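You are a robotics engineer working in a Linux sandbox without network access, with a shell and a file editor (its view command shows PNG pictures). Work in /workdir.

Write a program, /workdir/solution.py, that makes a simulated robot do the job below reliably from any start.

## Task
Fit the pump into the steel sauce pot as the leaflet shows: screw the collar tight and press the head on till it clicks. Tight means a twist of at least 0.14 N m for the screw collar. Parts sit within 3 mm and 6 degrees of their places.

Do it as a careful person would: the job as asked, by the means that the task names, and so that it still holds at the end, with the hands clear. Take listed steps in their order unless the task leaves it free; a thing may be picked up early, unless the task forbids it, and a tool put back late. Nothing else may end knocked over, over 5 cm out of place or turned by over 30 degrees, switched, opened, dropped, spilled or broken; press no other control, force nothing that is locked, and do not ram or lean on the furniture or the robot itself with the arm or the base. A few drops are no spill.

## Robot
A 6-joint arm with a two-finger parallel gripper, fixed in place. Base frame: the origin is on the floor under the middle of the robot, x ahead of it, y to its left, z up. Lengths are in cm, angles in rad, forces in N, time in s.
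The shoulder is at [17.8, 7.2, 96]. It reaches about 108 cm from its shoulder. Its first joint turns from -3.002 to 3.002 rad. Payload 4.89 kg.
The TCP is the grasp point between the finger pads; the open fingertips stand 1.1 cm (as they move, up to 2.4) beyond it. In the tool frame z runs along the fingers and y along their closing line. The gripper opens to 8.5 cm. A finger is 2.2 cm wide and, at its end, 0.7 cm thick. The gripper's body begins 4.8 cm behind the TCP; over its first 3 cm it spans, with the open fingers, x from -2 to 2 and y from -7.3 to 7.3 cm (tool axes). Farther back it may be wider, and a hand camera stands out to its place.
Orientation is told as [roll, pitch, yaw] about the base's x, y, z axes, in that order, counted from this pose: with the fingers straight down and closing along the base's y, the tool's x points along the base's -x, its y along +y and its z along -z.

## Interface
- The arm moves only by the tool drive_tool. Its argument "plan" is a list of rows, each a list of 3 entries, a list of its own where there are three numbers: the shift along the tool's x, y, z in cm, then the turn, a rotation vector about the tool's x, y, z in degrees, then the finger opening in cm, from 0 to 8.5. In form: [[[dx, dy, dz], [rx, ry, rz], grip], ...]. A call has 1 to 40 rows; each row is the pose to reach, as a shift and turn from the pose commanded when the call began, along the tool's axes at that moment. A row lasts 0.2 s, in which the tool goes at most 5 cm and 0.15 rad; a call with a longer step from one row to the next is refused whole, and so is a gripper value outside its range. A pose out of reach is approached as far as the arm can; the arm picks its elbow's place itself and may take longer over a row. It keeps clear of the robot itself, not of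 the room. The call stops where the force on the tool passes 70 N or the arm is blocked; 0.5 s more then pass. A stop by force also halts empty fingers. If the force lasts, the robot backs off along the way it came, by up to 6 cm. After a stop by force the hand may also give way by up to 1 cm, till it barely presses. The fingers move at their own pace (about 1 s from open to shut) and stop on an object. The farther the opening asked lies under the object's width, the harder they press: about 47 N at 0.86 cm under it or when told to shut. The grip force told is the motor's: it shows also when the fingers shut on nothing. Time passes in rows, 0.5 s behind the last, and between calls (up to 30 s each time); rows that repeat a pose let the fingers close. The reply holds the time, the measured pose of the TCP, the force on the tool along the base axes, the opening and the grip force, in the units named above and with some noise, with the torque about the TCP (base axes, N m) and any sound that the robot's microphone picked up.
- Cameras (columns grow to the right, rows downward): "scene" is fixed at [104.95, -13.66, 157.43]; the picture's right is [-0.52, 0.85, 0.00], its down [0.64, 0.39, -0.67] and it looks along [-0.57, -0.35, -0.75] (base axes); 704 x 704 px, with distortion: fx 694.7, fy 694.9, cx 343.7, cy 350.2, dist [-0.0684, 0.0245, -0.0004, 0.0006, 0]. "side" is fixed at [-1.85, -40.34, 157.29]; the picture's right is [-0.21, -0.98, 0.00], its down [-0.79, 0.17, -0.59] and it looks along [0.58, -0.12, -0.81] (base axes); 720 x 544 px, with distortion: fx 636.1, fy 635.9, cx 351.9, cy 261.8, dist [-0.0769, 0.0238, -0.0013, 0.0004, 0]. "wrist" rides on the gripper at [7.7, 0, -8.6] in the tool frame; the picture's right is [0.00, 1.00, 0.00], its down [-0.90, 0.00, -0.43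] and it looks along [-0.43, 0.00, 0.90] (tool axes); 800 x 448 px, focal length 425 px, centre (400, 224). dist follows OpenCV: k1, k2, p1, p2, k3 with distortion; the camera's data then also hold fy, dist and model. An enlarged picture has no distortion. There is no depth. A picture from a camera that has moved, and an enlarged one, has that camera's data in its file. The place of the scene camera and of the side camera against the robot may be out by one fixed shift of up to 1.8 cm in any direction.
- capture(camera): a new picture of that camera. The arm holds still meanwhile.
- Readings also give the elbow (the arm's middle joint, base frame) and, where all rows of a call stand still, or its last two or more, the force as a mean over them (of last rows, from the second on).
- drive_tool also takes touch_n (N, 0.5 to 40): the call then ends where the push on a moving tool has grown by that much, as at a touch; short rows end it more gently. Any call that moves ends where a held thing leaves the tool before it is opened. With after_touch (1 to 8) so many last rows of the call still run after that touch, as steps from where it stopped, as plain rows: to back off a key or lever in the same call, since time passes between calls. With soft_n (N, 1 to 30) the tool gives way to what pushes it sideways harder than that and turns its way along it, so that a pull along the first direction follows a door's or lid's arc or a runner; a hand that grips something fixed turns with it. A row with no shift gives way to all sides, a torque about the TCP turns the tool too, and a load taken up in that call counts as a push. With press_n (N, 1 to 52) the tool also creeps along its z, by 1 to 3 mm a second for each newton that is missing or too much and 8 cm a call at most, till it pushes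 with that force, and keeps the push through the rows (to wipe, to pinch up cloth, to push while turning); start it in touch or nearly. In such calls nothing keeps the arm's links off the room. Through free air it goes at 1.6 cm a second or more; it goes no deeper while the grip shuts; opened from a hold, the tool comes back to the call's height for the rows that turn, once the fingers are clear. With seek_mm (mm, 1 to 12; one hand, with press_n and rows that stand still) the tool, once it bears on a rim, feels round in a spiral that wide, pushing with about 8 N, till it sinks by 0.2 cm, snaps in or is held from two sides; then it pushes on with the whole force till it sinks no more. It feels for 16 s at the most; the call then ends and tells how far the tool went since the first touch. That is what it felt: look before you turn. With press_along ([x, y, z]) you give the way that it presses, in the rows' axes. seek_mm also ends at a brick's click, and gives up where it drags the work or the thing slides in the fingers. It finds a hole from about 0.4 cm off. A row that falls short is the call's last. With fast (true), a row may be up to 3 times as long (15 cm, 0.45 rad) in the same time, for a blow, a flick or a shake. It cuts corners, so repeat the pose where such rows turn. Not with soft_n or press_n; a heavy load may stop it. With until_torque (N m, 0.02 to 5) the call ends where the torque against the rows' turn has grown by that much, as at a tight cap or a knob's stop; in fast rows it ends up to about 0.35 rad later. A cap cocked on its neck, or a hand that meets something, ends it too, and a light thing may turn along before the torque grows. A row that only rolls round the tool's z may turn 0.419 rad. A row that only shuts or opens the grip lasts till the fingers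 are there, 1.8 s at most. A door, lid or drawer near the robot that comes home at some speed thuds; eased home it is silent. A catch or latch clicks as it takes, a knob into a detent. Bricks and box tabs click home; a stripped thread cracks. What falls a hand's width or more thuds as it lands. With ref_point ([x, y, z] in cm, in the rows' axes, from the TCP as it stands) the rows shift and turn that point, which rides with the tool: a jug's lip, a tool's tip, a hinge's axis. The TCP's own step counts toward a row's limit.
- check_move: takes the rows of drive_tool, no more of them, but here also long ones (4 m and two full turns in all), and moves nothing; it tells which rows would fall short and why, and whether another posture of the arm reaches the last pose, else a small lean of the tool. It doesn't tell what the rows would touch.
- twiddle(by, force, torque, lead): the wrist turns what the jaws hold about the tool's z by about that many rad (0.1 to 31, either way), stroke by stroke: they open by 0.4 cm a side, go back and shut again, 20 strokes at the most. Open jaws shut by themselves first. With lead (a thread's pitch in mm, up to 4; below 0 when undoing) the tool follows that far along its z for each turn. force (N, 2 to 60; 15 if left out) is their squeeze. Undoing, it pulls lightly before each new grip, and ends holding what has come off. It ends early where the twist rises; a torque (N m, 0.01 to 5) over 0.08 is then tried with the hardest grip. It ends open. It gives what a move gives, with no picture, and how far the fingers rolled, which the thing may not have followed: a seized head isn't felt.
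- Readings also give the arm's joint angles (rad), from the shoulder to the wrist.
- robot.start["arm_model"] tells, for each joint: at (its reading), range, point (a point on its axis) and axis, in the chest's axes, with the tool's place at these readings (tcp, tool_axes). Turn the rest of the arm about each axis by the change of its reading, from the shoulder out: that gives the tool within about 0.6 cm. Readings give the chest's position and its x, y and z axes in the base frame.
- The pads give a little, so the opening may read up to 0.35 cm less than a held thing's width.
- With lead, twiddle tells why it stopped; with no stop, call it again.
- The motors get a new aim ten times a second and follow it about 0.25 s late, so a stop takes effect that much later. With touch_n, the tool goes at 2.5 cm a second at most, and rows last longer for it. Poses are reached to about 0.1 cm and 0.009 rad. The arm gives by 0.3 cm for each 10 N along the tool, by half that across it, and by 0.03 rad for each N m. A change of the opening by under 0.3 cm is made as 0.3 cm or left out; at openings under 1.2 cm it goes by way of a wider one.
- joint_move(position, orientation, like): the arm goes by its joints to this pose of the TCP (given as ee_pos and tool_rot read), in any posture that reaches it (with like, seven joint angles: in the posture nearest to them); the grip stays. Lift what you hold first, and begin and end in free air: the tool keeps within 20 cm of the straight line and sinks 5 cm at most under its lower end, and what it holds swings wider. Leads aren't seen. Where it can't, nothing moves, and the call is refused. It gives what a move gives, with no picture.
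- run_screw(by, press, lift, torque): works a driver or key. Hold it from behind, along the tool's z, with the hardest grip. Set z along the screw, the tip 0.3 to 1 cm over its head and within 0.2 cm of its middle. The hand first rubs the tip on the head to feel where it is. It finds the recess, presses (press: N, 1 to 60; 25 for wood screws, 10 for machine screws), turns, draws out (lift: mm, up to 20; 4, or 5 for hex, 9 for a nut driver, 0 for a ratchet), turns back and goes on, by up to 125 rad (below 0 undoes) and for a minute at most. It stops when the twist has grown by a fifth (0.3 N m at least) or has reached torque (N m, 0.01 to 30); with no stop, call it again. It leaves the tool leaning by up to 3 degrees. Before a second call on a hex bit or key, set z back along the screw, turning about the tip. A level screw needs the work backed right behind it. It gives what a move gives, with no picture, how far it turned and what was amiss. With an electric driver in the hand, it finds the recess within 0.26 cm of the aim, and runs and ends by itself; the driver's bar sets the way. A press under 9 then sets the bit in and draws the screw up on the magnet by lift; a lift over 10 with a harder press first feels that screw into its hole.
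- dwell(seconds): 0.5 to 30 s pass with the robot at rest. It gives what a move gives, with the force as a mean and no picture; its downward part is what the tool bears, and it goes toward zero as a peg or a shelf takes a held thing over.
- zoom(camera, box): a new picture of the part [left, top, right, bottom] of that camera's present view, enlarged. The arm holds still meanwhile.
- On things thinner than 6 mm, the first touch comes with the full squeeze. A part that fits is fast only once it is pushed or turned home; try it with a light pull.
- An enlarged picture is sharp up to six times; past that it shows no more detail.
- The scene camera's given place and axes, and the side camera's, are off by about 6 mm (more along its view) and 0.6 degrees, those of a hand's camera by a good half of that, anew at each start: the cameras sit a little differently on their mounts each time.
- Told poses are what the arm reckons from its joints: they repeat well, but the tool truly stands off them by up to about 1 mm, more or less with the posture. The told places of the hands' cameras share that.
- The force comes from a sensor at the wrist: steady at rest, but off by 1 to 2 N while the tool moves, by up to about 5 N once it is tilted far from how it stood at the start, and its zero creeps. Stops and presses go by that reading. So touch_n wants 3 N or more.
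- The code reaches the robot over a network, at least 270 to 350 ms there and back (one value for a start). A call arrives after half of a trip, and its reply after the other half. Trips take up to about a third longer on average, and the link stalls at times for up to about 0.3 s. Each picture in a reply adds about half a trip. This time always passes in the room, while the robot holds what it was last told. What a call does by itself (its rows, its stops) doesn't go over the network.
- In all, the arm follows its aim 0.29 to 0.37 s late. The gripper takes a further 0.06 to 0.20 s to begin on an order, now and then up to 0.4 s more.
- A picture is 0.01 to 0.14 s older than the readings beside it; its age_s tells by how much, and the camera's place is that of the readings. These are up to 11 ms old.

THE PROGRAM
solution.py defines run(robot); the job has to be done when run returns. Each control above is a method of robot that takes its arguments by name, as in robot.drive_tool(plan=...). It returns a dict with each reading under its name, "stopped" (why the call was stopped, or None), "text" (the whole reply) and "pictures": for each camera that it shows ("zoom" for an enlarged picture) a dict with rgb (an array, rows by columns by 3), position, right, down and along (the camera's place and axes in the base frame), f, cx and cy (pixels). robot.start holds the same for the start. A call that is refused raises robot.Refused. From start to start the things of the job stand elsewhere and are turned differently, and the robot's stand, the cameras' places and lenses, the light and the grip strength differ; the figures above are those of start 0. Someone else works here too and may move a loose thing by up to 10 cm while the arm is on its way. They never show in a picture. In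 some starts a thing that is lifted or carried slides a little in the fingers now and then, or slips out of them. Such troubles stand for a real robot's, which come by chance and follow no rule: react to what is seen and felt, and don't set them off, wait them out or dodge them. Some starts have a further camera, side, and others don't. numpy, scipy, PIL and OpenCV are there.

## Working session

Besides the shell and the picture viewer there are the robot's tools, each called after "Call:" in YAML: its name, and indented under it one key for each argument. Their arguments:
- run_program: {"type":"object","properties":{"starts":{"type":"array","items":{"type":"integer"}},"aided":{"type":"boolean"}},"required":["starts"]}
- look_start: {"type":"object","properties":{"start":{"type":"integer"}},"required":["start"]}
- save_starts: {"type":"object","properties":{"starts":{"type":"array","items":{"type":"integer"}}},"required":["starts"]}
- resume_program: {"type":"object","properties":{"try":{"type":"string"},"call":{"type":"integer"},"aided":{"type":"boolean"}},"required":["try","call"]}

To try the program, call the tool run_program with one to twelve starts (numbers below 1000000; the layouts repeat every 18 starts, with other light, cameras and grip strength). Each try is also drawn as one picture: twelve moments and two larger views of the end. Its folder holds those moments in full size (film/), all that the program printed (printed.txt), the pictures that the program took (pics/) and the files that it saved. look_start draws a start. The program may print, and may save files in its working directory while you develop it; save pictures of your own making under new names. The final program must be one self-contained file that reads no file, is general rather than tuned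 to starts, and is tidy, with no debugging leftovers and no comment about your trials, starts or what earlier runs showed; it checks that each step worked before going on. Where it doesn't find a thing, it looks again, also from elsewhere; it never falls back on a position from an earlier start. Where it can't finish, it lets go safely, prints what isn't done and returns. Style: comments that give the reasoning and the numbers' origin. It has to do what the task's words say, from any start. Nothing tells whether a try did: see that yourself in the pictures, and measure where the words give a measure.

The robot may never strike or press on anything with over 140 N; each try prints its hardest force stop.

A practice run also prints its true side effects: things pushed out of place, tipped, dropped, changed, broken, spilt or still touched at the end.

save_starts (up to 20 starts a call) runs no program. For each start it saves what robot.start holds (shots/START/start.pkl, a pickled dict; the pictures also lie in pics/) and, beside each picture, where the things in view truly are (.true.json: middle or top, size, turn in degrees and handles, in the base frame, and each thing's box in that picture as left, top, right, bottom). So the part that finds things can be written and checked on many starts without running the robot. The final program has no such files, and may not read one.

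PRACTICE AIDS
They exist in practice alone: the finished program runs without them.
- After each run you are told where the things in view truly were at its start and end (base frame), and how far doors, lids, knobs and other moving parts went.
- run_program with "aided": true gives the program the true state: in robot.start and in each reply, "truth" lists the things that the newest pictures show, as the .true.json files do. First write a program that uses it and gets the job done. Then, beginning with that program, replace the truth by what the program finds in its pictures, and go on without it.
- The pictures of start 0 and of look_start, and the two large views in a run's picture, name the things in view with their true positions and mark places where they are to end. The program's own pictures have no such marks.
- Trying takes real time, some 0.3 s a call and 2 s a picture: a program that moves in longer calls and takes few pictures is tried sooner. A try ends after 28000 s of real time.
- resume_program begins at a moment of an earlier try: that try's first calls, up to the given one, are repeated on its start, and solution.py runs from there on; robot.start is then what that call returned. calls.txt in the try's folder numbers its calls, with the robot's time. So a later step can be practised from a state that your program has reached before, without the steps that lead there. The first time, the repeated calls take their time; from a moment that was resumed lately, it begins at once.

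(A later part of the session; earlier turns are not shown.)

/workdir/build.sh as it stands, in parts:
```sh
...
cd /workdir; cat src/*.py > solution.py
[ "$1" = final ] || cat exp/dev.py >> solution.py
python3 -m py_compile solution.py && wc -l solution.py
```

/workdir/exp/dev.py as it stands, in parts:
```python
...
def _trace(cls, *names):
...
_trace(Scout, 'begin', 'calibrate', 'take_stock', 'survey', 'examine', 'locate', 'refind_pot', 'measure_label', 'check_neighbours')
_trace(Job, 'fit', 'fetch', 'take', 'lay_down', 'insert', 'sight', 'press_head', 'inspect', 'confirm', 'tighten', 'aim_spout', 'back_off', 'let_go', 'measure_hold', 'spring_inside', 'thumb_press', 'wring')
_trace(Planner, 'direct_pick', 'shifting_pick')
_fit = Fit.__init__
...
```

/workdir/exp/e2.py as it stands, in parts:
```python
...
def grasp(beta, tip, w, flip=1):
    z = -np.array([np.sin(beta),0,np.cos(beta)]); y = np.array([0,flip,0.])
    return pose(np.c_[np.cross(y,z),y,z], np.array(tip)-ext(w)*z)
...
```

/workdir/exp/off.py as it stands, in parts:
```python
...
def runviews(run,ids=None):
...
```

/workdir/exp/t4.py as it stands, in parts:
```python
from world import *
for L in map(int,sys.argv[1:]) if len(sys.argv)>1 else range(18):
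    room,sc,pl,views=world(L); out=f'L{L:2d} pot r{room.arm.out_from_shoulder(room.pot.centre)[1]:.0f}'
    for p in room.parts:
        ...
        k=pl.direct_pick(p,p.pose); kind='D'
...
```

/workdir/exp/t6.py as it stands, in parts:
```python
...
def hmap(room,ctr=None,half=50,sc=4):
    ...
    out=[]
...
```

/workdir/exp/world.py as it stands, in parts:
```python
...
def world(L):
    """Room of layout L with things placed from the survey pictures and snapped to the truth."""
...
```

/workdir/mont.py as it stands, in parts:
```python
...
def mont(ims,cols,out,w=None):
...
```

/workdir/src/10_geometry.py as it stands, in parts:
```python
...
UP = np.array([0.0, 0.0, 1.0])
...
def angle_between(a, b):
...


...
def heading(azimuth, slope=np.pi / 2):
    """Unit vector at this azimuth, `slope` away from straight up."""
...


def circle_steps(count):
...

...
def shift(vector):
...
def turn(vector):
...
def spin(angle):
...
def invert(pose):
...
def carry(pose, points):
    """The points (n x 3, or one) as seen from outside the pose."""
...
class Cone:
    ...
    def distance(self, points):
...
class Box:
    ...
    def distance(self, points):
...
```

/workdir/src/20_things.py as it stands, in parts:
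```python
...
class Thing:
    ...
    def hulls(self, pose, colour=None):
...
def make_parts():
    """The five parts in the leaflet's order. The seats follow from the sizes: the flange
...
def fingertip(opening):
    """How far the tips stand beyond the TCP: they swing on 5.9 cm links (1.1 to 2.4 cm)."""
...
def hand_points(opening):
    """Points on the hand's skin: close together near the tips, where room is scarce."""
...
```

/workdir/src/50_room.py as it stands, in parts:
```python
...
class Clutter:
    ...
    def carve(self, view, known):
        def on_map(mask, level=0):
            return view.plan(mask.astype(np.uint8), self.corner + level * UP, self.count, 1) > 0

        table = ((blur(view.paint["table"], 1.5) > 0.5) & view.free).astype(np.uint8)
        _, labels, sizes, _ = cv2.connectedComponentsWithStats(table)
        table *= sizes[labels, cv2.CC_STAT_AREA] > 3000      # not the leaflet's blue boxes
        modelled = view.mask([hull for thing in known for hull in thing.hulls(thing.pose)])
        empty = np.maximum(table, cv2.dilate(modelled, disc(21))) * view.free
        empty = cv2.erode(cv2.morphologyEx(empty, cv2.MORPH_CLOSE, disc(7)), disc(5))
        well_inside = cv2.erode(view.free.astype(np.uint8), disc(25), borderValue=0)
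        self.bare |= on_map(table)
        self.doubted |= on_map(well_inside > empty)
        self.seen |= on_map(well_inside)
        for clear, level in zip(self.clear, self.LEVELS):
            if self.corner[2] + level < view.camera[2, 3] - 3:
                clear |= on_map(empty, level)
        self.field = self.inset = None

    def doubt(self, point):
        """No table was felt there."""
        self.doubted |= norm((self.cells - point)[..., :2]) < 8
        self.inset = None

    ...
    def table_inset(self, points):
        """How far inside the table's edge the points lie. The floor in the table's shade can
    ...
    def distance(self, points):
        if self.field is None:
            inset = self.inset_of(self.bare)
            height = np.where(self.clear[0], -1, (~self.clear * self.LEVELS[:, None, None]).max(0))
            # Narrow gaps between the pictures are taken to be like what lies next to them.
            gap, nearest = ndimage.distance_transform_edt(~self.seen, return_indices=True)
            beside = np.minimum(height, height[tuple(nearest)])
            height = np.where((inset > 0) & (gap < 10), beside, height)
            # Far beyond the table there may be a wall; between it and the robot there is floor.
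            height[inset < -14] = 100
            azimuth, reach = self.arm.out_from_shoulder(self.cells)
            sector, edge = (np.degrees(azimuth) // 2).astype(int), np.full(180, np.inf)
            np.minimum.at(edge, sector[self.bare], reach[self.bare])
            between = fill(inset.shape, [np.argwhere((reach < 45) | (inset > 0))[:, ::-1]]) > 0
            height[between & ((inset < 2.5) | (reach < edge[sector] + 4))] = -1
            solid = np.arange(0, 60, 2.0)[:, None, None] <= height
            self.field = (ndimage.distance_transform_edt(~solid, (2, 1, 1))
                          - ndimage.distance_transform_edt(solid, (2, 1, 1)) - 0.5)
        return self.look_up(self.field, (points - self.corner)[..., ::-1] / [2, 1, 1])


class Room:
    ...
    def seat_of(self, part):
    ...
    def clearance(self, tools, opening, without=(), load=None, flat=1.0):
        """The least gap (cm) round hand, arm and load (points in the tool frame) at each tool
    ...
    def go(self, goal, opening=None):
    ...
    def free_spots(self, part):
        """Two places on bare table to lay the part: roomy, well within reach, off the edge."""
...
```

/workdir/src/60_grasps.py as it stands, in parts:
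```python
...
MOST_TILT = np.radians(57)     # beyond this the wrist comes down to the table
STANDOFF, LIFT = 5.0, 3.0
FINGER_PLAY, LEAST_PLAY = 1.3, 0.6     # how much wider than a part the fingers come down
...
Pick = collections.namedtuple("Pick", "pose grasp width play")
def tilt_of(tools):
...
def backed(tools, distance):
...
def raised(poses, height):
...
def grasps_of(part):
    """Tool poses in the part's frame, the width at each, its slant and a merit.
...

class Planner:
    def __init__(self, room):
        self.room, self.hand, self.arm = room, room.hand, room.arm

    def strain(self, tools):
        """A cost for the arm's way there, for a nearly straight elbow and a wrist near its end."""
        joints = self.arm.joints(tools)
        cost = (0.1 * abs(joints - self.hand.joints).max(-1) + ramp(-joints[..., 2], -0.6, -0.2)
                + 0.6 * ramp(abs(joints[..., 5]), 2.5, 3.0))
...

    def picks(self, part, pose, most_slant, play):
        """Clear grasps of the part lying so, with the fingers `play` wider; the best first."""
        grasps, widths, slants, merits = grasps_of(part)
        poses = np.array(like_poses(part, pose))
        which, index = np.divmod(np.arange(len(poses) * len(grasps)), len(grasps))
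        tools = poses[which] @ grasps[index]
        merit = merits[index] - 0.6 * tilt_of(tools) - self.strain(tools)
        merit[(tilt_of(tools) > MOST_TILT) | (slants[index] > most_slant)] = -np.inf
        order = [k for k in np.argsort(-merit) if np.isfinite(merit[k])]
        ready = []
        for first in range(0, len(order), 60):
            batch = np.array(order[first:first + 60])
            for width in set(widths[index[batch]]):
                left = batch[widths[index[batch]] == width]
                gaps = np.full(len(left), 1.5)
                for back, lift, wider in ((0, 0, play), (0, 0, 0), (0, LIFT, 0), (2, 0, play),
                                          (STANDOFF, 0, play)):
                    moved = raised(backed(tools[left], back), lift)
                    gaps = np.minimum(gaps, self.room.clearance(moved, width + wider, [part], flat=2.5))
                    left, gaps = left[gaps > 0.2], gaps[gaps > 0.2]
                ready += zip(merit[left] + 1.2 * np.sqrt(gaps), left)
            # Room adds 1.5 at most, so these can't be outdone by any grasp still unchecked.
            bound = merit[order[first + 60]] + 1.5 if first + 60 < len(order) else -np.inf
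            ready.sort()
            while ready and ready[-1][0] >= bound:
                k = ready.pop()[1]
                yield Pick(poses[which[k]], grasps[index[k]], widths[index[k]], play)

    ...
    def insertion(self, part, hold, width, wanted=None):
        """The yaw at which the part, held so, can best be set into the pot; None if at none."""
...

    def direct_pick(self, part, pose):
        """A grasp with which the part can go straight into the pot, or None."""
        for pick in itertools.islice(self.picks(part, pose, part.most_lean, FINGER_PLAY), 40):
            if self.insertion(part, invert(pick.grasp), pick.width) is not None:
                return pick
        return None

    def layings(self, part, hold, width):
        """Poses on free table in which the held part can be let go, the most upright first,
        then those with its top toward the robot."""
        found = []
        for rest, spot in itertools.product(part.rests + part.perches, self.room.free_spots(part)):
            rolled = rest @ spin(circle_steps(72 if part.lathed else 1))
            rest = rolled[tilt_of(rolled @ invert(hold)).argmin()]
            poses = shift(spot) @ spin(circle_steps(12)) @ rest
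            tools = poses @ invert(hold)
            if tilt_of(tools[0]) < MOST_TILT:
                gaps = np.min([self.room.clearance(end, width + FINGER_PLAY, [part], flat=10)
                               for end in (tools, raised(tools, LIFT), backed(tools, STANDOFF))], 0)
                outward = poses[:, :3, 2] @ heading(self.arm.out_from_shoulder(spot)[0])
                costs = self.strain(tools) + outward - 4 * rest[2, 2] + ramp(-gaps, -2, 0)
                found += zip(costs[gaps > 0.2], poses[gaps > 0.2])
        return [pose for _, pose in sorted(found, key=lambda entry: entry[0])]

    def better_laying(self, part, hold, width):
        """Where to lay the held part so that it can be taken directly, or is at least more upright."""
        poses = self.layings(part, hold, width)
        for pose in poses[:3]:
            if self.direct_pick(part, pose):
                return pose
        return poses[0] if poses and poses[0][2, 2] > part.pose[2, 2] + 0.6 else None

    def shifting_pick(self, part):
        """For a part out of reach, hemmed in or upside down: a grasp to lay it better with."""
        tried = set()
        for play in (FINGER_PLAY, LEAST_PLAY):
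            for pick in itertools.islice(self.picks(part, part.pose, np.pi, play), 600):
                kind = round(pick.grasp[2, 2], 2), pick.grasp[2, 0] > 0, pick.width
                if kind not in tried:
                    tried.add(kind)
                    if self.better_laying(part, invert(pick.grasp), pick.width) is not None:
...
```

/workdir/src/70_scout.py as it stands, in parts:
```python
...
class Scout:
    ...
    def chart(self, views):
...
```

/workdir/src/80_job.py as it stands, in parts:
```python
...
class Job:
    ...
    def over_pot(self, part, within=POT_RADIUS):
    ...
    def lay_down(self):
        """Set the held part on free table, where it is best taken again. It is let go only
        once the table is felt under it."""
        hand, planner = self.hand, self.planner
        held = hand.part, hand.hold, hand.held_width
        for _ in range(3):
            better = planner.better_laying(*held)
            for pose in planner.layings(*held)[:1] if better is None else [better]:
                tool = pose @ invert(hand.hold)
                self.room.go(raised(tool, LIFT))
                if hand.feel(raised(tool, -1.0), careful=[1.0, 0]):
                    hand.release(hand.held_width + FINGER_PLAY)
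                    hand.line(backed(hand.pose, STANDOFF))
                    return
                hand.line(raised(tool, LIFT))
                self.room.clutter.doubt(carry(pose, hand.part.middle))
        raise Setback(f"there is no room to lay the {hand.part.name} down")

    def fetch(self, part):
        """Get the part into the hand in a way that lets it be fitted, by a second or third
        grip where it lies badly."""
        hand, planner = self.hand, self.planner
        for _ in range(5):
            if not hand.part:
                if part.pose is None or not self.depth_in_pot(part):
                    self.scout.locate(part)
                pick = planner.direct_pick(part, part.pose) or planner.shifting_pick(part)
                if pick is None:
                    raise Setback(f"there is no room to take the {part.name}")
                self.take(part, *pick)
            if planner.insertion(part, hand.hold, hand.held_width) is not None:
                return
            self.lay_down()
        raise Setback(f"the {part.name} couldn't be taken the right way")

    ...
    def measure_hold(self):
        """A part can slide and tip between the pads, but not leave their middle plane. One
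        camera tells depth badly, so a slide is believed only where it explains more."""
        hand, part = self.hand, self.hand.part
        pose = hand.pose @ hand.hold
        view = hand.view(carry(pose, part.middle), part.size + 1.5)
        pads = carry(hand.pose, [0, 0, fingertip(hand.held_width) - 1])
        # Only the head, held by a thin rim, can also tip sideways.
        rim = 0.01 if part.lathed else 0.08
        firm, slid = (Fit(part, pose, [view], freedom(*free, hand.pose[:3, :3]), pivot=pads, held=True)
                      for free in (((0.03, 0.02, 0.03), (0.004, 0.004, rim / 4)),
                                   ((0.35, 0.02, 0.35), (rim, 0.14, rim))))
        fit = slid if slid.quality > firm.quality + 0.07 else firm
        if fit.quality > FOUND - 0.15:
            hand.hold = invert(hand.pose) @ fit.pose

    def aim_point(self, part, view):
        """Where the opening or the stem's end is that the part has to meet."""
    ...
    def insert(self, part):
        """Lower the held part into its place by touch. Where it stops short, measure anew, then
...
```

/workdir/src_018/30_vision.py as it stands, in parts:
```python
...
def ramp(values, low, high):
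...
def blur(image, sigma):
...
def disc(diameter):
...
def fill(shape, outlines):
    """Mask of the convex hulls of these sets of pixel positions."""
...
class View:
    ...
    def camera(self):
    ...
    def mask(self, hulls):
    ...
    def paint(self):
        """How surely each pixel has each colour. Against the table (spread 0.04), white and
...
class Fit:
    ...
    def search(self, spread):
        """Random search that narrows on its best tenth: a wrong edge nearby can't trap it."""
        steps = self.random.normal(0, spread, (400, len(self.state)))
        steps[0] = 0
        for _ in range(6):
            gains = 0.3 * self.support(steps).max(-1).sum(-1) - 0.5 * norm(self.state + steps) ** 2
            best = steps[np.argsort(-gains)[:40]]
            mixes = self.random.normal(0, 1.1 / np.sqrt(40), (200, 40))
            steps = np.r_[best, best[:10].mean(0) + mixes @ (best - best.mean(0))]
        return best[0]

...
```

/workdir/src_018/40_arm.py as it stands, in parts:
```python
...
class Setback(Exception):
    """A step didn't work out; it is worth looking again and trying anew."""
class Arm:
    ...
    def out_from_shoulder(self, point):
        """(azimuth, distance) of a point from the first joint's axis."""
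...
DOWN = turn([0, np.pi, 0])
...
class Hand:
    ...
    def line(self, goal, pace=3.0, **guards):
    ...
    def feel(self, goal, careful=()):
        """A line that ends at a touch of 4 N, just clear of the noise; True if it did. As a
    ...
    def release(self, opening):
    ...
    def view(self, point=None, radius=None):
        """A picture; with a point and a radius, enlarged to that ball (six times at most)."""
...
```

```bash
cd /workdir && cat > exp/t16.py <<'E'
from world import *
import off
rng=np.random.default_rng(int(sys.argv[1])); P=make_parts(); off.make_parts=lambda:P
import world as W
for L in map(int,sys.argv[3:]):
    for p in P: p.fitted=False
    room,sc,pl,views=world(L)
    for p in room.parts:
      if p.name in sys.argv[2]:
        for ri,rest in enumerate(p.rests):
          if rest[2,2]>.9: continue
          for rep in range(2):
            while 1:
                pose=shift(room.pot.pose[:3,3]+rng.uniform(7,20)*heading(rng.uniform(0,7)))@spin(rng.uniform(0,7))@rest
                pts=carry(pose,p.corners)
                if room.distance(pts,[p]).min()>0 and room.clutter.distance(pts).min()>0 and room.clutter.table_inset(pts).min()>0: break
            p.pose=pose; out=f'L{L} {p.name} rest{ri} gap{min(room.distance(pts,[p]).min(),room.clutter.distance(pts).min()):.1f}'; t=time.time()
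            for k in range(4):
                pick=pl.direct_pick(p,p.pose); kind='D'
                if pick is None: pick=pl.shifting_pick(p); kind='S'
                if pick is None: out+=' NONE'; break
                out+=f' {kind} w{pick.width:.1f} s{180-np.degrees(angle_between(pick[1][:3,2],UP)):.0f} t{np.degrees(tilt_of(pick[0]@pick[1])):.0f}'
                if pl.insertion(p,invert(pick.grasp),pick.width) is not None: break
                q=pl.better_laying(p,invert(pick.grasp),pick.width); out+=f' ->{np.degrees(angle_between(q[:3,2],UP)):.0f}'
                if p.name=='head' and abs(q[2,2])<.05:
                    r=p.rests[1] if q[2,1]<0 else p.rests[2]
                    q=shift(np.r_[carry(q,p.middle)[:2],74])@spin(np.arctan2(q[1,2],q[0,2])-np.arctan2(r[1,2],r[0,2]))@r
                p.pose=q
            print(out,f'({time.time()-t:.0f}s)',flush=True)
      p.pose=room.seat_of(p); p.fitted=True
E
cd exp && (python t16.py 1 head,collar 7 15 > /tmp/a.txt & python t16.py 2 head,collar 3 13 > /tmp/b.txt; wait; cat /tmp/a.txt /tmp/b.txt)
```

```text
L7 collar rest1 gap4.9 S w4.9 s70 t20 ->90 D w4.9 s54 t36 (1s)
L7 collar rest1 gap3.3 S w4.9 s90 t20 ->90 D w4.9 s54 t36 (0s)
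L7 collar rest2 gap1.2 S w4.9 s126 t54 ->90 D w4.9 s54 t36 (1s)
L7 collar rest2 gap2.2 S w4.9 s126 t54 ->90 D w4.9 s54 t36 (1s)
L7 head rest1 gap10.0 S w3.8 s45 t31 ->0 D w3.8 s0 t0 (12s)
L7 head rest1 gap0.2 S w3.8 s45 t31 ->0 D w3.8 s0 t0 (1s)
L7 head rest2 gap4.4 S w3.8 s45 t35 ->0 D w3.8 s0 t0 (1s)
L7 head rest2 gap0.5 NONE (1s)
L7 head rest3 gap1.6 NONE (4s)
L7 head rest3 gap8.2 NONE (3s)
L15 collar rest1 gap2.0 S w4.9 s135 t46 ->90 D w4.9 s54 t36 (1s)
L15 collar rest1 gap3.2 D w4.9 s54 t37 (0s)
L15 collar rest2 gap1.4 S w4.9 s126 t54 ->90 D w4.9 s54 t36 (1s)
L15 collar rest2 gap1.0 S w4.9 s135 t45 ->90 D w4.9 s54 t36 (1s)
L15 head rest1 gap9.7 NONE (1s)
L15 head rest1 gap1.9 NONE (2s)
L15 head rest2 gap8.2 S w3.8 s36 t40 ->0 D w3.8 s0 t0 (1s)
L15 head rest2 gap0.4 NONE (0s)
L15 head rest3 gap1.5 NONE (3s)
L15 head rest3 gap4.5 NONE (2s)
L3 collar rest1 gap2.1 S w4.9 s100 t10 ->90 D w4.9 s54 t36 (1s)
L3 collar rest1 gap0.7 NONE (1s)
L3 collar rest2 gap2.3 NONE (1s)
L3 collar rest2 gap3.7 S w4.9 s126 t54 ->90 D w4.9 s36 t54 (1s)
L3 head rest1 gap0.7 S w3.8 s45 t31 ->0 D w3.8 s0 t0 (12s)
L3 head rest1 gap2.2 NONE (1s)
L3 head rest2 gap5.3 S w3.8 s45 t31 ->0 D w3.8 s0 t0 (1s)
L3 head rest2 gap3.9 NONE (1s)
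L3 head rest3 gap5.8 NONE (2s)
L3 head rest3 gap1.5 NONE (4s)
L13 collar rest1 gap3.4 D w4.9 s54 t36 (0s)
L13 collar rest1 gap1.1 S w4.9 s70 t28 ->90 D w4.9 s54 t36 (0s)
L13 collar rest2 gap1.1 NONE (1s)
L13 collar rest2 gap1.7 S w4.9 s135 t45 ->90 D w4.9 s36 t54 (1s)
L13 head rest1 gap8.1 S w3.8 s45 t35 ->0 D w3.8 s0 t0 (1s)
L13 head rest1 gap0.8 NONE (0s)
L13 head rest2 gap2.7 NONE (1s)
L13 head rest2 gap0.2 NONE (0s)
L13 head rest3 gap4.0 NONE (1s)
L13 head rest3 gap3.3 NONE (4s)
```

```bash
cd /workdir && cat > exp/t17.py <<'E'
from world import *
room,sc,pl,views=world(7); p=room.parts[4]
for q in room.parts[:4]: q.pose=room.seat_of(q)
G,W,S,M=grasps_of(p)
import collections
az=np.degrees(np.arctan2(G[:,1,1],G[:,0,1])).round()%180
print(sorted(collections.Counter((round(w,1),round(np.degrees(s))) for w,s,a in zip(W,S,az) if a==0).items()))
p.pose=shift(room.free_spots(p)[0])@p.rests[3]
for k in itertools.islice(pl.picks(p,p.pose,np.pi,1.3),400):
    a=np.degrees(np.arctan2(k.grasp[1,1],k.grasp[0,1])).round()%180
    if a==0: print(round(k.width,1),round(180-np.degrees(angle_between(k[1][:3,2],UP))),k.grasp[:3,3],k.grasp[2,0]>0,[round(np.degrees(angle_between(q[:3,2],UP))) for q in pl.layings(p,invert(k.grasp),k.width)[:2]])
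E
cd exp && python t17.py | head -30
```

```text
[((2.5, 126), 12), ((2.5, 135), 16), ((2.5, 155), 28), ((2.5, 180), 28), ((3.8, 25), 4), ((3.8, 36), 4)]
2.5 180 [-0. -0. -1.] False [180, 180]
2.5 180 [ 0.  0. -1.] True [180, 180]
2.5 180 [-0.   -0.15 -1.  ] False [180, 180]
2.5 180 [ 0.    0.15 -1.  ] True [180, 180]
2.5 180 [-0.  -0.3 -1. ] False [180, 180]
2.5 180 [-0.  -0.3 -1. ] True [180, 180]
2.5 180 [ 0.   0.3 -1. ] False [180, 180]
2.5 180 [ 0.   0.3 -1. ] True [180, 180]
2.5 180 [-0.   -0.45 -1.  ] False [180, 180]
2.5 180 [ 0.    0.45 -1.  ] True [180, 180]
2.5 180 [-0.  -0.5 -1. ] True [180, 180]
2.5 180 [ 0.   0.5 -1. ] False [180, 180]
```

```bash
cd /workdir && python - <<'E'
import sys; sys.path.insert(0,'exp'); from ed import *
sub('60','''class Planner:''','''def rests_for(part, grasp):
    """The ways in which the part, held so, can be set down without too much lean of the hand."""
    for rest in part.rests + part.perches:
        rolled = rest @ spin(circle_steps(72 if part.lathed else 1))
        tilts = tilt_of(rolled @ grasp)
        if tilts.min() < MOST_TILT:
            yield rolled[tilts.argmin()]


class Planner:''')
sub('60','''    def picks(self, part, pose, most_slant, play):''','''    def picks(self, part, pose, play, most_slant=np.pi, useful=lambda grasp: True):''')
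sub('60','''if np.isfinite(merit[k])]''','''if np.isfinite(merit[k]) and useful(grasps[index[k]])]''')
cut('60','    def direct_pick',None,'''    def direct_pick(self, part, pose):
        """A grasp with which the part can go straight into the pot, or None."""
        for pick in itertools.islice(self.picks(part, pose, FINGER_PLAY, part.most_lean), 40):
            if self.insertion(part, invert(pick.grasp), pick.width) is not None:
                return pick
        return None

    def layings(self, part, grasp, width):
        """Poses on free table in which the held part can be let go, the most upright first,
        then those with its top toward the robot."""
        found = []
        for rest, spot in itertools.product(rests_for(part, grasp), self.room.free_spots(part)):
            poses = shift(spot) @ spin(circle_steps(12)) @ rest
            tools = poses @ grasp
            gaps = np.min([self.room.clearance(end, width + FINGER_PLAY, [part], flat=10)
                           for end in (tools, raised(tools, LIFT), backed(tools, STANDOFF))], 0)
            outward = poses[:, :3, 2] @ heading(self.arm.out_from_shoulder(spot)[0])
            costs = self.strain(tools) + outward - 4 * rest[2, 2] + ramp(-gaps, -2, 0)
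            found += zip(costs[gaps > 0.2], poses[gaps > 0.2])
        return [pose for _, pose in sorted(found, key=lambda entry: entry[0])]

    def shifting_pick(self, part, pose, gain):
        """A grasp with which the part can be set on free table, its axis pointing at least
        `gain` more upward than now; or None."""
        def good(rests):
            return any(rest[2, 2] > pose[2, 2] + gain for rest in rests)

        tried = set()
        for play in (FINGER_PLAY, LEAST_PLAY):
            picks = self.picks(part, pose, play, useful=lambda grasp: good(rests_for(part, grasp)))
            for pick in itertools.islice(picks, 300):
                kind = round(pick.grasp[2, 2], 2), pick.grasp[2, 0] > 0, pick.width
                if kind not in tried or not part.lathed:
                    tried.add(kind)
                    if good(self.layings(part, pick.grasp, pick.width)):
                        return pick
        return None

    def onward_pick(self, part, pose):
        """A grasp to fit the part with, or else one to stand it more upright."""
        return self.direct_pick(part, pose) or self.shifting_pick(part, pose, 0.6)

    def pick(self, part):
        """A part that is far off or hemmed in is first carried to a better place as it lies."""
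        return self.onward_pick(part, part.pose) or self.shifting_pick(part, part.pose, -0.6)

    def laying(self, part, grasp, width):
        """Where to set the held part down, if possible so that the next grasp leads onward."""
        poses = self.layings(part, grasp, width)
        if not poses:
            raise Setback(f"there is no room to lay the {part.name} down")
        return next((pose for pose in poses[:6] if self.onward_pick(part, pose)), poses[0])
''')
cut('80','        hand, planner = self.hand, self.planner\n        held =','    def fetch','''        hand, part = self.hand, self.hand.part
        for _ in range(3):
            pose = self.planner.laying(part, invert(hand.hold), hand.held_width)
            tool = pose @ invert(hand.hold)
            self.room.go(raised(tool, LIFT))
            if hand.feel(raised(tool, -1.0), careful=[1.0, 0]):
                hand.release(hand.held_width + FINGER_PLAY)
                hand.line(backed(hand.pose, STANDOFF))
                return
            hand.line(raised(tool, LIFT))
            self.room.clutter.doubt(carry(pose, part.middle))
        raise Setback(f"no table was felt under the {part.name}")

''')
sub('80','planner.direct_pick(part, part.pose) or planner.shifting_pick(part)','planner.pick(part)')
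sub('exp/dev.py',"_trace(Planner, 'direct_pick', 'shifting_pick')","_trace(Planner, 'pick', 'laying')")
sub('exp/t16.py','''pick=pl.direct_pick(p,p.pose); kind='D'
                if pick is None: pick=pl.shifting_pick(p); kind='S'
''','''pick=pl.pick(p); kind=''
''')
sub('exp/t16.py','pl.better_laying(p,invert(pick.grasp),pick.width)','pl.laying(p,pick.grasp,pick.width)')
sub('exp/t4.py','pl.shifting_pick(p)','pl.pick(p)')
E
cd exp && (python t16.py 1 head,collar 7 15 > /tmp/a.txt & python t16.py 2 head,collar 3 13 > /tmp/b.txt; wait; cat /tmp/a.txt /tmp/b.txt | grep -E "head|NONE")
```

```text
L7 head rest1 gap10.0  w3.8 s45 t31 ->0  w3.8 s0 t0 (12s)
L7 head rest1 gap0.2  w3.8 s45 t31 ->0  w3.8 s0 t0 (0s)
L7 head rest2 gap4.4  w3.8 s45 t35 ->0  w3.8 s0 t0 (1s)
L7 head rest2 gap0.5 NONE (1s)
L7 head rest3 gap1.6  w2.5 s155 t25 ->180  w2.5 s135 t45 ->90  w3.8 s45 t31 ->0  w3.8 s0 t0 (4s)
L7 head rest3 gap8.2  w2.5 s135 t45 ->90  w3.8 s54 t21 ->0  w3.8 s0 t0 (2s)
L15 head rest1 gap9.7  w3.8 s70 t5 ->75  w3.8 s45 t31 ->0  w3.8 s0 t0 (1s)
L15 head rest1 gap1.9  w3.8 s90 t19 ->75  w3.8 s45 t31 ->0  w3.8 s0 t0 (1s)
L15 head rest2 gap8.2  w3.8 s54 t21 ->0  w3.8 s0 t0 (1s)
L15 head rest2 gap0.4 NONE (1s)
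L15 head rest3 gap1.5  w2.5 s135 t45 ->90  w3.8 s45 t31 ->0  w3.8 s0 t0 (3s)
L15 head rest3 gap4.5  w2.5 s126 t54 ->90  w3.8 s45 t31 ->0  w3.8 s0 t0 (2s)
L3 collar rest1 gap0.7 NONE (1s)
L3 collar rest2 gap2.3 NONE (2s)
L3 head rest1 gap0.7  w3.8 s45 t31 ->0  w3.8 s0 t0 (12s)
L3 head rest1 gap2.2  w3.8 s70 t30 ->75  w3.8 s45 t31 ->0  w3.8 s0 t0 (1s)
L3 head rest2 gap5.3  w3.8 s45 t31 ->0  w3.8 s0 t0 (0s)
L3 head rest2 gap3.9  w3.8 s126 t51 ->75  w3.8 s45 t31 ->0  w3.8 s0 t0 (1s)
L3 head rest3 gap5.8  w2.5 s135 t45 ->90  w3.8 s45 t31 ->0  w3.8 s0 t0 (2s)
L3 head rest3 gap1.5  w2.5 s126 t54 ->90  w3.8 s45 t31 ->0  w3.8 s0 t0 (2s)
L13 collar rest2 gap1.1 NONE (2s)
L13 head rest1 gap8.1  w3.8 s54 t21 ->0  w3.8 s0 t0 (1s)
L13 head rest1 gap0.8 NONE (0s)
L13 head rest2 gap2.7  w3.8 s90 t19 ->75  w3.8 s45 t31 ->0  w3.8 s0 t0 (1s)
L13 head rest2 gap0.2  w3.8 s70 t5 ->75  w3.8 s45 t31 ->0  w3.8 s0 t0 (1s)
L13 head rest3 gap4.0  w2.5 s155 t25 ->180  w2.5 s126 t54 ->90  w3.8 s45 t31 ->0  w3.8 s0 t0 (5s)
L13 head rest3 gap3.3  w2.5 s126 t54 ->90  w3.8 s45 t31 ->0  w3.8 s0 t0 (2s)
```

```bash
cd /workdir && cat >> src/60_grasps.py <<'E'

    def stroke(self, part):
        """For a part too close to something to be grasped: the first and last pose of a stroke
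        with shut fingers that slides it into the open."""
        room, skin = self.room, carry(part.pose, part.skin)
        leans = turn(np.r_[[0 * UP], 0.35 * heading(circle_steps(8)), 0.7 * heading(circle_steps(8))])
        best = (0.0, None)
        for azimuth in circle_steps(24):
            way = heading(azimuth)
            steps = np.linspace(0, STROKE, 5)[:, None] * way
            slid = skin + steps[:, None]
            space = np.min([room.distance(slid, [part]), room.clutter.distance(slid),
                            room.clutter.table_inset(slid)], (0, 2))
            if space.min() < space[0] - 0.2:
                continue
            tools = np.concatenate([leans @ spin(azimuth + roll) @ DOWN for roll in circle_steps(4)])
            behind = part.centre + (((skin - part.centre) @ way).min() - 1.8) * way
            tools = backed(shift(behind) @ tools, fingertip(0))
            lowest = carry(tools, hand_points(0.0)[0])[..., 2].min(1)
            tools[:, 2, 3] += skin[:, 2].min() + 0.35 - lowest
            gaps = np.min([room.clearance(backed(tools, back), 0, flat=10) for back in (0, STANDOFF)]
                          + [room.clearance(shift(step) @ tools, 0, [part], flat=10) for step in steps], 0)
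            merit = space[-1] - space[0] + np.minimum(gaps, 1) - tilt_of(tools) - self.strain(tools)
            merit[~(gaps > 0.25)] = -np.inf
            if merit.max() > best[0]:
                best = merit.max(), shift(steps[[0, -1]]) @ tools[merit.argmax()]
        if best[1] is None:
            raise Setback(f"there is no room to take the {part.name}")
        return best[1]
E
python - <<'E'
import sys; sys.path.insert(0,'exp'); from ed import *
sub('60','STANDOFF, LIFT = 5.0, 3.0','STANDOFF, LIFT, STROKE = 5.0, 3.0, 7.0')
sub('80','''                if pick is None:
                    raise Setback(f"there is no room to take the {part.name}")
''','''                if pick is None:
                    self.slide_clear(part)
                    continue
''')
sub('80','''    def fetch(self, part):''','''    def slide_clear(self, part):
        hand = self.hand
        if self.over_pot(part):
            raise Setback(f"there is no room to take the {part.name}")
        first, last = self.planner.stroke(part)
        self.room.go(backed(first, STANDOFF), 0)
        if not hand.feel(first):
            hand.feel(last)
            part.pose = shift((hand.pose - first)[:3, 3] * 0.8) @ part.pose
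        hand.line(backed(hand.pose, STANDOFF))

    def fetch(self, part):''')
sub('80','''        for _ in range(5):
            if not hand.part:''','''        for _ in range(6):
            if not hand.part:''')
sub('exp/dev.py',"'thumb_press'","'slide_clear'")
sub('exp/t16.py',"if pick is None: out+=' NONE'; break","""if pick is None:
                    try: a,b=pl.stroke(p)
                    except Setback: out+=f' NONE pot{room.pot.distance(pts,room.pot.pose).min():.1f} cl{room.clutter.distance(pts).min():.1f}'; break
                    p.pose=shift(0.75*(b-a)[:3,3])@p.pose; out+=f' push t{np.degrees(tilt_of(a)):.0f}'; continue""")
sub('exp/t16.py','range(4)','range(6)')
E
cd exp && (python t16.py 1 head,collar 7 15 > /tmp/a.txt & python t16.py 2 head,collar 3 13 > /tmp/b.txt; wait; cat /tmp/a.txt /tmp/b.txt | grep -E "push|NONE"; python t16.py 3 barrel,spring,plunger 0 1 5 7 9 11 15 > /tmp/a.txt & python t16.py 4 barrel,spring,plunger 3 6 8 12 13 16 17 > /tmp/b.txt; wait; cat /tmp/a.txt /tmp/b.txt | wc -l;  cat /tmp/a.txt /tmp/b.txt | grep -E "push|NONE|>.*>|>0")
```

```text
L7 head rest2 gap0.5 push t40  w3.8 s90 t19 ->75  w3.8 s45 t31 ->0  w3.8 s0 t0 (5s)
L15 head rest2 gap0.4 push t20  w3.8 s25 t50 ->0  w3.8 s0 t0 (2s)
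L3 collar rest1 gap0.7 push t40 NONE pot7.5 cl2.4 (3s)
L3 collar rest2 gap2.3 NONE pot4.2 cl2.3 (3s)
L13 collar rest2 gap1.1 NONE pot2.4 cl1.1 (2s)
L13 head rest1 gap0.8 NONE pot0.8 cl0.8 (0s)
84
L0 plunger rest1 gap7.2  w1.0 s90 t5 ->95  w1.8 s45 t50 ->0  w1.0 s0 t0 (3s)
L0 plunger rest1 gap3.3  w1.8 s90 t5 ->95  w1.8 s45 t50 ->0  w1.0 s0 t0 (2s)
L1 plunger rest1 gap2.3  w1.8 s90 t5 ->95  w1.8 s45 t50 ->0  w1.0 s0 t0 (2s)
L1 plunger rest1 gap0.7  w1.8 s70 t25 ->95  w1.8 s45 t50 ->0  w1.0 s0 t0 (2s)
L5 spring rest1 gap1.5 NONE pot2.5 cl9.6 (4s)
L7 spring rest1 gap0.4 NONE pot9.9 cl14.0 (8s)
L11 spring rest1 gap0.3 NONE pot0.3 cl6.4 (6s)
L11 spring rest1 gap4.2 push t20  w1.6 s110 t22 ->90  w1.6 s36 t54 (5s)
L3 barrel rest0 gap0.9 push t40  w0.8 s90 t21 ->84  w2.5 s54 t30 (5s)
L3 spring rest1 gap1.5 NONE pot1.5 cl6.7 (4s)
L3 plunger rest1 gap1.1  w1.8 s90 t11 ->95  w1.8 s45 t50 ->0  w1.0 s0 t0 (3s)
L6 spring rest1 gap2.2 NONE pot6.5 cl2.2 (3s)
L6 spring rest1 gap2.0 NONE pot2.0 cl3.6 (3s)
L6 plunger rest1 gap1.5  w1.0 s70 t25 ->95  w1.8 s45 t50 ->0  w1.0 s0 t0 (2s)
L8 plunger rest1 gap2.8 NONE pot6.4 cl2.8 (2s)
L12 plunger rest1 gap1.6 NONE pot3.7 cl23.0 (4s)
L13 barrel rest0 gap0.7 NONE pot0.7 cl3.4 (1s)
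L13 spring rest1 gap1.8 NONE pot4.6 cl1.8 (2s)
L16 plunger rest1 gap0.1 push t40  w1.8 s110 t15 ->95  w1.0 s45 t50 (5s)
L17 spring rest1 gap3.4 NONE pot9.3 cl3.4 (4s)
L17 plunger rest1 gap0.2 NONE pot0.2 cl2.9 (2s)
```

```bash
cd /workdir && python - <<'E'
import sys; sys.path.insert(0,'exp'); from ed import *
sub('60','''        ready = []
''','''        ready, given = [], set()
''')
sub('60','''                yield Pick(poses[which[k]], grasps[index[k]], widths[index[k]], play)''','''                # Grasps that differ only round a round part's axis lead to the same.
                kind = (*grasps[index[k], 2].round(2), widths[index[k]]) if part.lathed else k
                if kind not in given:
                    given.add(kind)
                    yield Pick(poses[which[k]], grasps[index[k]], widths[index[k]], play)''')
cut('60','''        tried = set()
''','''    def onward_pick''','''        for play in (FINGER_PLAY, LEAST_PLAY):
            picks = self.picks(part, pose, play, useful=lambda grasp: good(rests_for(part, grasp)))
            for pick in itertools.islice(picks, 100):
                if good(self.layings(part, pick.grasp, pick.width)):
                    return pick
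        return None

''')
sub('60','best = (0.0, None)','best = (-np.inf, None)')
sub('60','''            merit = space[-1] - space[0] + np.minimum(gaps, 1) - tilt_of(tools) - self.strain(tools)
''','''            # The fingers will want 3 cm round it, and the palm 8 cm from anything tall.
            palm = part.centre + steps[-1:] + 8 * UP
            gain = min(space[-1], 3) + min(room.distance(palm, [part])[0], room.clutter.distance(palm)[0], 8)
            merit = gain + np.minimum(gaps, 1) - tilt_of(tools) - self.strain(tools)
''')
E
cd exp && (python t16.py 3 barrel,spring,plunger 0 1 5 7 9 11 15 > /tmp/a.txt & python t16.py 4 barrel,spring,plunger 3 6 8 12 13 16 17 > /tmp/b.txt; wait; cat /tmp/a.txt /tmp/b.txt | wc -l;  cat /tmp/a.txt /tmp/b.txt | grep -E "push|NONE|>.*>|>0")
```

```text
84
L0 plunger rest1 gap7.2  w1.0 s90 t5 ->95  w1.8 s45 t50 ->0  w1.0 s0 t0 (2s)
L0 plunger rest1 gap3.3  w1.8 s90 t5 ->95  w1.8 s45 t50 ->0  w1.0 s0 t0 (2s)
L1 plunger rest1 gap2.3  w1.8 s90 t5 ->95  w1.8 s45 t50 ->0  w1.0 s0 t0 (2s)
L1 plunger rest1 gap0.7  w1.8 s70 t25 ->95  w1.8 s45 t50 ->0  w1.0 s0 t0 (2s)
L5 spring rest1 gap1.5 NONE pot2.5 cl9.6 (4s)
L7 spring rest1 gap0.4 NONE pot9.9 cl14.0 (7s)
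L11 spring rest1 gap0.3 NONE pot0.3 cl6.4 (5s)
L11 spring rest1 gap4.2 push t20  w1.6 s110 t22 ->90  w1.6 s36 t54 (4s)
L3 barrel rest0 gap0.9 push t40  w0.8 s90 t21 ->84  w2.5 s54 t30 (4s)
L3 spring rest1 gap1.5 NONE pot1.5 cl6.7 (3s)
L3 plunger rest1 gap1.1  w1.8 s90 t11 ->95  w1.8 s45 t50 ->0  w1.0 s0 t0 (2s)
L6 spring rest1 gap2.2 NONE pot6.5 cl2.2 (3s)
L6 spring rest1 gap2.0 NONE pot2.0 cl3.6 (3s)
L6 plunger rest1 gap1.5  w1.0 s70 t25 ->95  w1.8 s45 t50 ->0  w1.0 s0 t0 (2s)
L8 plunger rest1 gap2.8 NONE pot6.4 cl2.8 (2s)
L12 plunger rest1 gap1.6 NONE pot3.7 cl23.0 (3s)
L13 barrel rest0 gap0.7 NONE pot0.7 cl3.4 (1s)
L13 spring rest1 gap1.8 NONE pot4.6 cl1.8 (2s)
L16 plunger rest1 gap0.1 push t40  w1.8 s100 t5 ->95  w1.0 s45 t50 (4s)
L17 spring rest1 gap3.4 NONE pot9.3 cl3.4 (3s)
L17 plunger rest1 gap0.2 NONE pot0.2 cl2.9 (2s)
```

```bash
cd /workdir && python - <<'E'
import sys; sys.path.insert(0,'exp'); from ed import *
sub('exp/t16.py',"except Setback: out+=","except Setback: from t6 import hmap; im=hmap(room,p.centre,20,8); cv2.putText(im,f'{L} {p.name}',(3,20),0,.7,(0,255,255),2); cv2.imwrite(f'/tmp/none_{L}_{p.name}{ri}{rep}.png',im); out+=")
E
cd exp; rm -f /tmp/none_*; (python t16.py 3 barrel,spring,plunger 0 1 5 7 9 11 > /tmp/a.txt & python t16.py 4 barrel,spring,plunger 3 6 8 12 13 16 17 > /tmp/b.txt; wait); python -c "
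from mont import mont; import glob,cv2
mont([cv2.imread(f) for f in sorted(glob.glob('/tmp/none_*'))],6,'/workdir/view/a.png',1500)"
```

```text
(no output)
```

View /workdir/view/a.png

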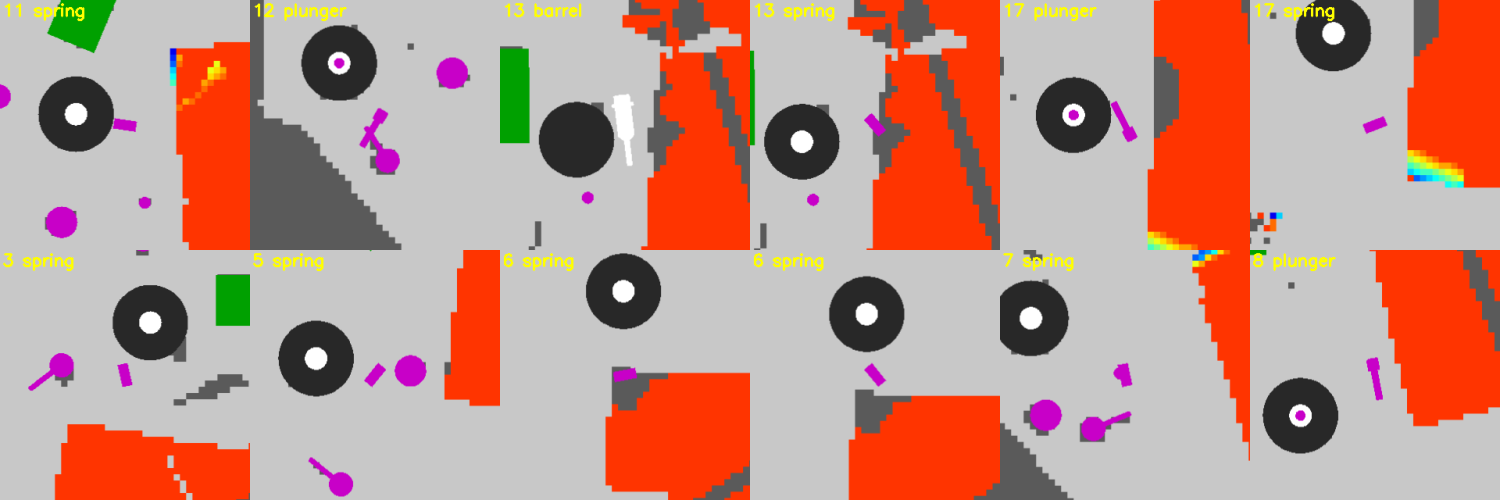

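```bash
cd /workdir && python - <<'E'
import sys; sys.path.insert(0,'exp'); from ed import *
cut('50','''        modelled = view.mask(''','''    def doubt''','''        hulls = [hull for thing in known for hull in thing.hulls(thing.pose)]
        modelled = cv2.dilate(view.mask(hulls), disc(21)) > table
        explained = np.maximum(table, modelled) * view.free
        explained = cv2.erode(cv2.morphologyEx(explained, cv2.MORPH_CLOSE, disc(7)), disc(5)) > 0
        # What lies behind a modelled thing stays unknown.
        telling = (cv2.erode(view.free.astype(np.uint8), disc(25), borderValue=0) > 0) & ~modelled
        self.bare |= on_map(table)
        self.doubted |= on_map(telling & ~explained)
        self.seen |= on_map(telling)
        for clear, level in zip(self.clear, self.LEVELS):
            if self.corner[2] + level < view.camera[2, 3] - 3:
                clear |= on_map(explained & ~modelled, level)
        feet = fill(self.bare.shape, [(hull - self.corner)[:, :2] for hull in hulls])
        self.clear[0] |= cv2.dilate(feet, disc(3)) > 0
        self.field = self.inset = None

''')
E
cat > exp/t18.py <<'E'
from world import *
from t6 import hmap
out=[]
for run in sys.argv[1:]:
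    L=int(run.split('start')[1])%18; room,sc,pl,views=world(L); eye,V,st=runviews(run,range(1,50))
    for last in (5,11,49):
        sc.chart([v for n,v in V.items() if n<=last and v.f<430]); im=hmap(room,half=42,sc=3); cv2.putText(im,f'{L} {last}',(3,20),0,.7,(0,255,255),2); out.append(im)
mont(out,6,'/workdir/view/a.png',1500)
E
cd exp; python t18.py 018_start13 018_start6 018_start11 018_start3 015_start9 018_start7
```

```text
(no output)
```

View /workdir/view/a.png

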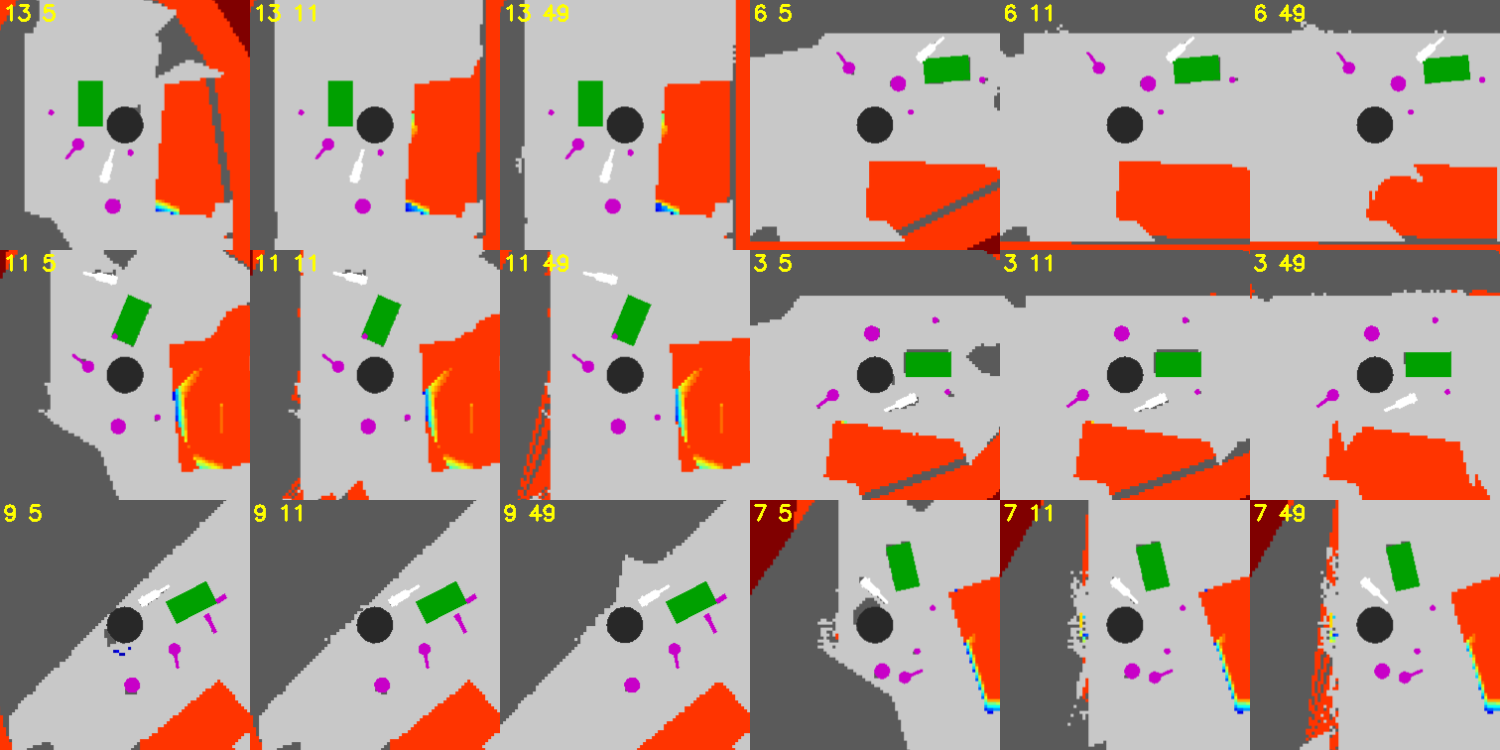

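```bash
cd /workdir && cat > exp/t19.py <<'E'
from world import *
out=[]
for run in sys.argv[1:]:
    L=int(run.split('start')[1])%18; room,sc,pl,views=world(L); eye,V,st=runviews(run,range(1,50))
    sc.chart([V[n] for n in range(1,12)]); c=room.clutter; big=ndimage.binary_erosion(~c.clear[0]&c.seen&(c.table_inset(c.cells)>0),disc(5))
    res=[]
    for n,v in V.items():
        if v.f<430 and n>11: sc.chart([v]); res.append(((room.clutter.clear[0]&big).sum(),n))
    res.sort(reverse=True); print(run,res[:5])
    for k,n in res[:2]:
        v=V[n]; im=v.rgb[:,:,::-1].copy(); cs,_=cv2.findContours((blur(v.paint['table'],1.5)>.5).astype(np.uint8),cv2.RETR_LIST,cv2.CHAIN_APPROX_NONE); cv2.drawContours(im,cs,-1,(0,0,255),1); out.append(im)
mont(out,2,'/workdir/view/a.png',1200)
E
cd exp; python t19.py 018_start6 018_start3
```

```text
018_start6 [(112, 27), (61, 47), (5, 35), (0, 49), (0, 48)]
018_start3 [(27, 37), (2, 44), (0, 49), (0, 48), (0, 46)]
```

View /workdir/view/a.png

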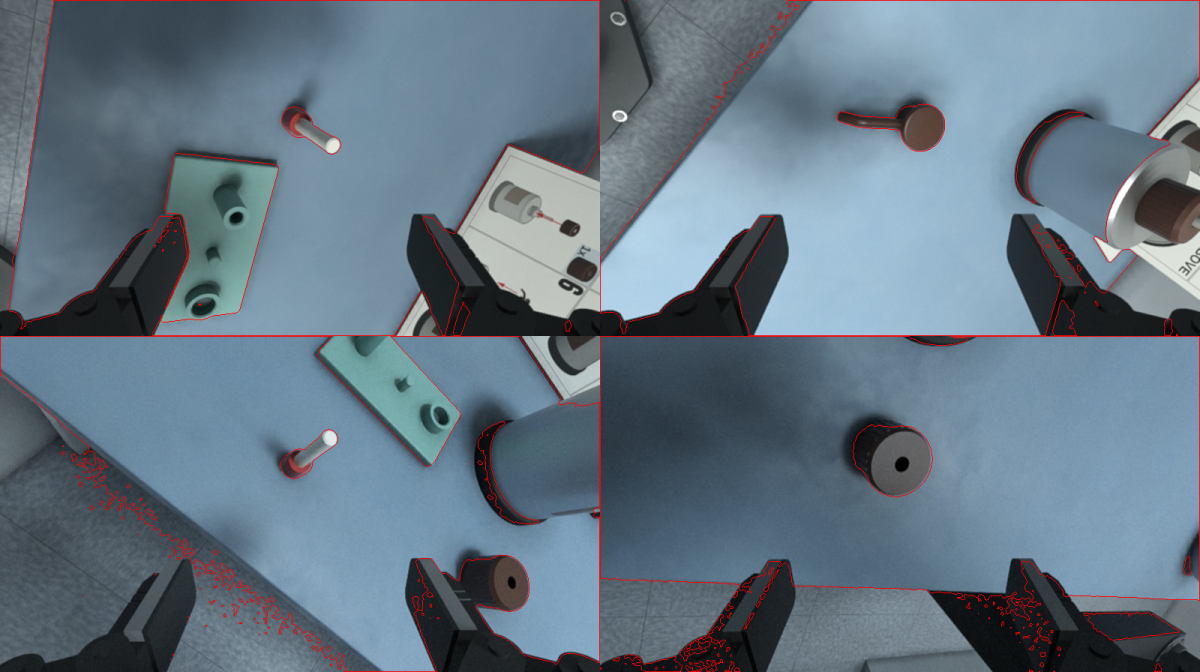

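```bash
cd /workdir && python - <<'E'
import sys; sys.path.insert(0,'exp'); from ed import *
cut('50','''        table = ((blur(view.paint''','''        explained = np.max''','''        hulls = [hull for thing in known for hull in thing.hulls(thing.pose)]
        covered = cv2.dilate(view.mask(hulls), disc(5))       # the pot's wall mirrors the table
        table = ((blur(view.paint["table"], 1.5) > 0.5) & view.free) * (1 - covered)
        _, labels, sizes, _ = cv2.connectedComponentsWithStats(table)
        table *= sizes[labels, cv2.CC_STAT_AREA] > 3000       # not the leaflet's blue boxes
        modelled = cv2.dilate(covered, disc(17)) > table
''')
cut('50','''            azimuth, reach = self.arm.out_from_shoulder(self.cells)''','''            solid = ''','''            top = self.table_inset(self.cells) > 0
            near = self.arm.out_from_shoulder(self.cells)[1] < 45
            floor = fill(top.shape, [np.argwhere(near | top)[:, ::-1]]) * ~top
            height[cv2.dilate(cv2.erode(floor, disc(3)), disc(11)) > 0] = -1
''')
E
cat > exp/t19b.py <<'E'
from world import *
eye,V,st=runviews('018_start6',range(1,50))
last={}
for n,v in V.items():
    for t in v.truth or []:
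        if any(w in t['name'] for w in('leaflet','stand')) and last.get(t['name'])!=t['centre']: print(n,t['name'],t['centre']); last[t['name']]=t['centre']
print(V[27].camera)
E
cd exp; python t19b.py;  python t19.py 018_start6 018_start3; python t18.py 018_start13 018_start6 018_start11 018_start3 015_start9 018_start7
```

```text
4 pump parts stand [70.6, -42.1, 76.2]
4 leaflet [65.2, -83.0, 87.3]
[[  0.35  -0.9   -0.25  85.23]
 [ -0.84  -0.18  -0.52 -33.44]
 [  0.43   0.39  -0.82  96.55]
 [  0.     0.     0.     1.  ]]
018_start6 [(112, 27), (0, 49), (0, 48), (0, 47), (0, 46)]
018_start3 [(2, 44), (0, 49), (0, 48), (0, 46), (0, 45)]
```

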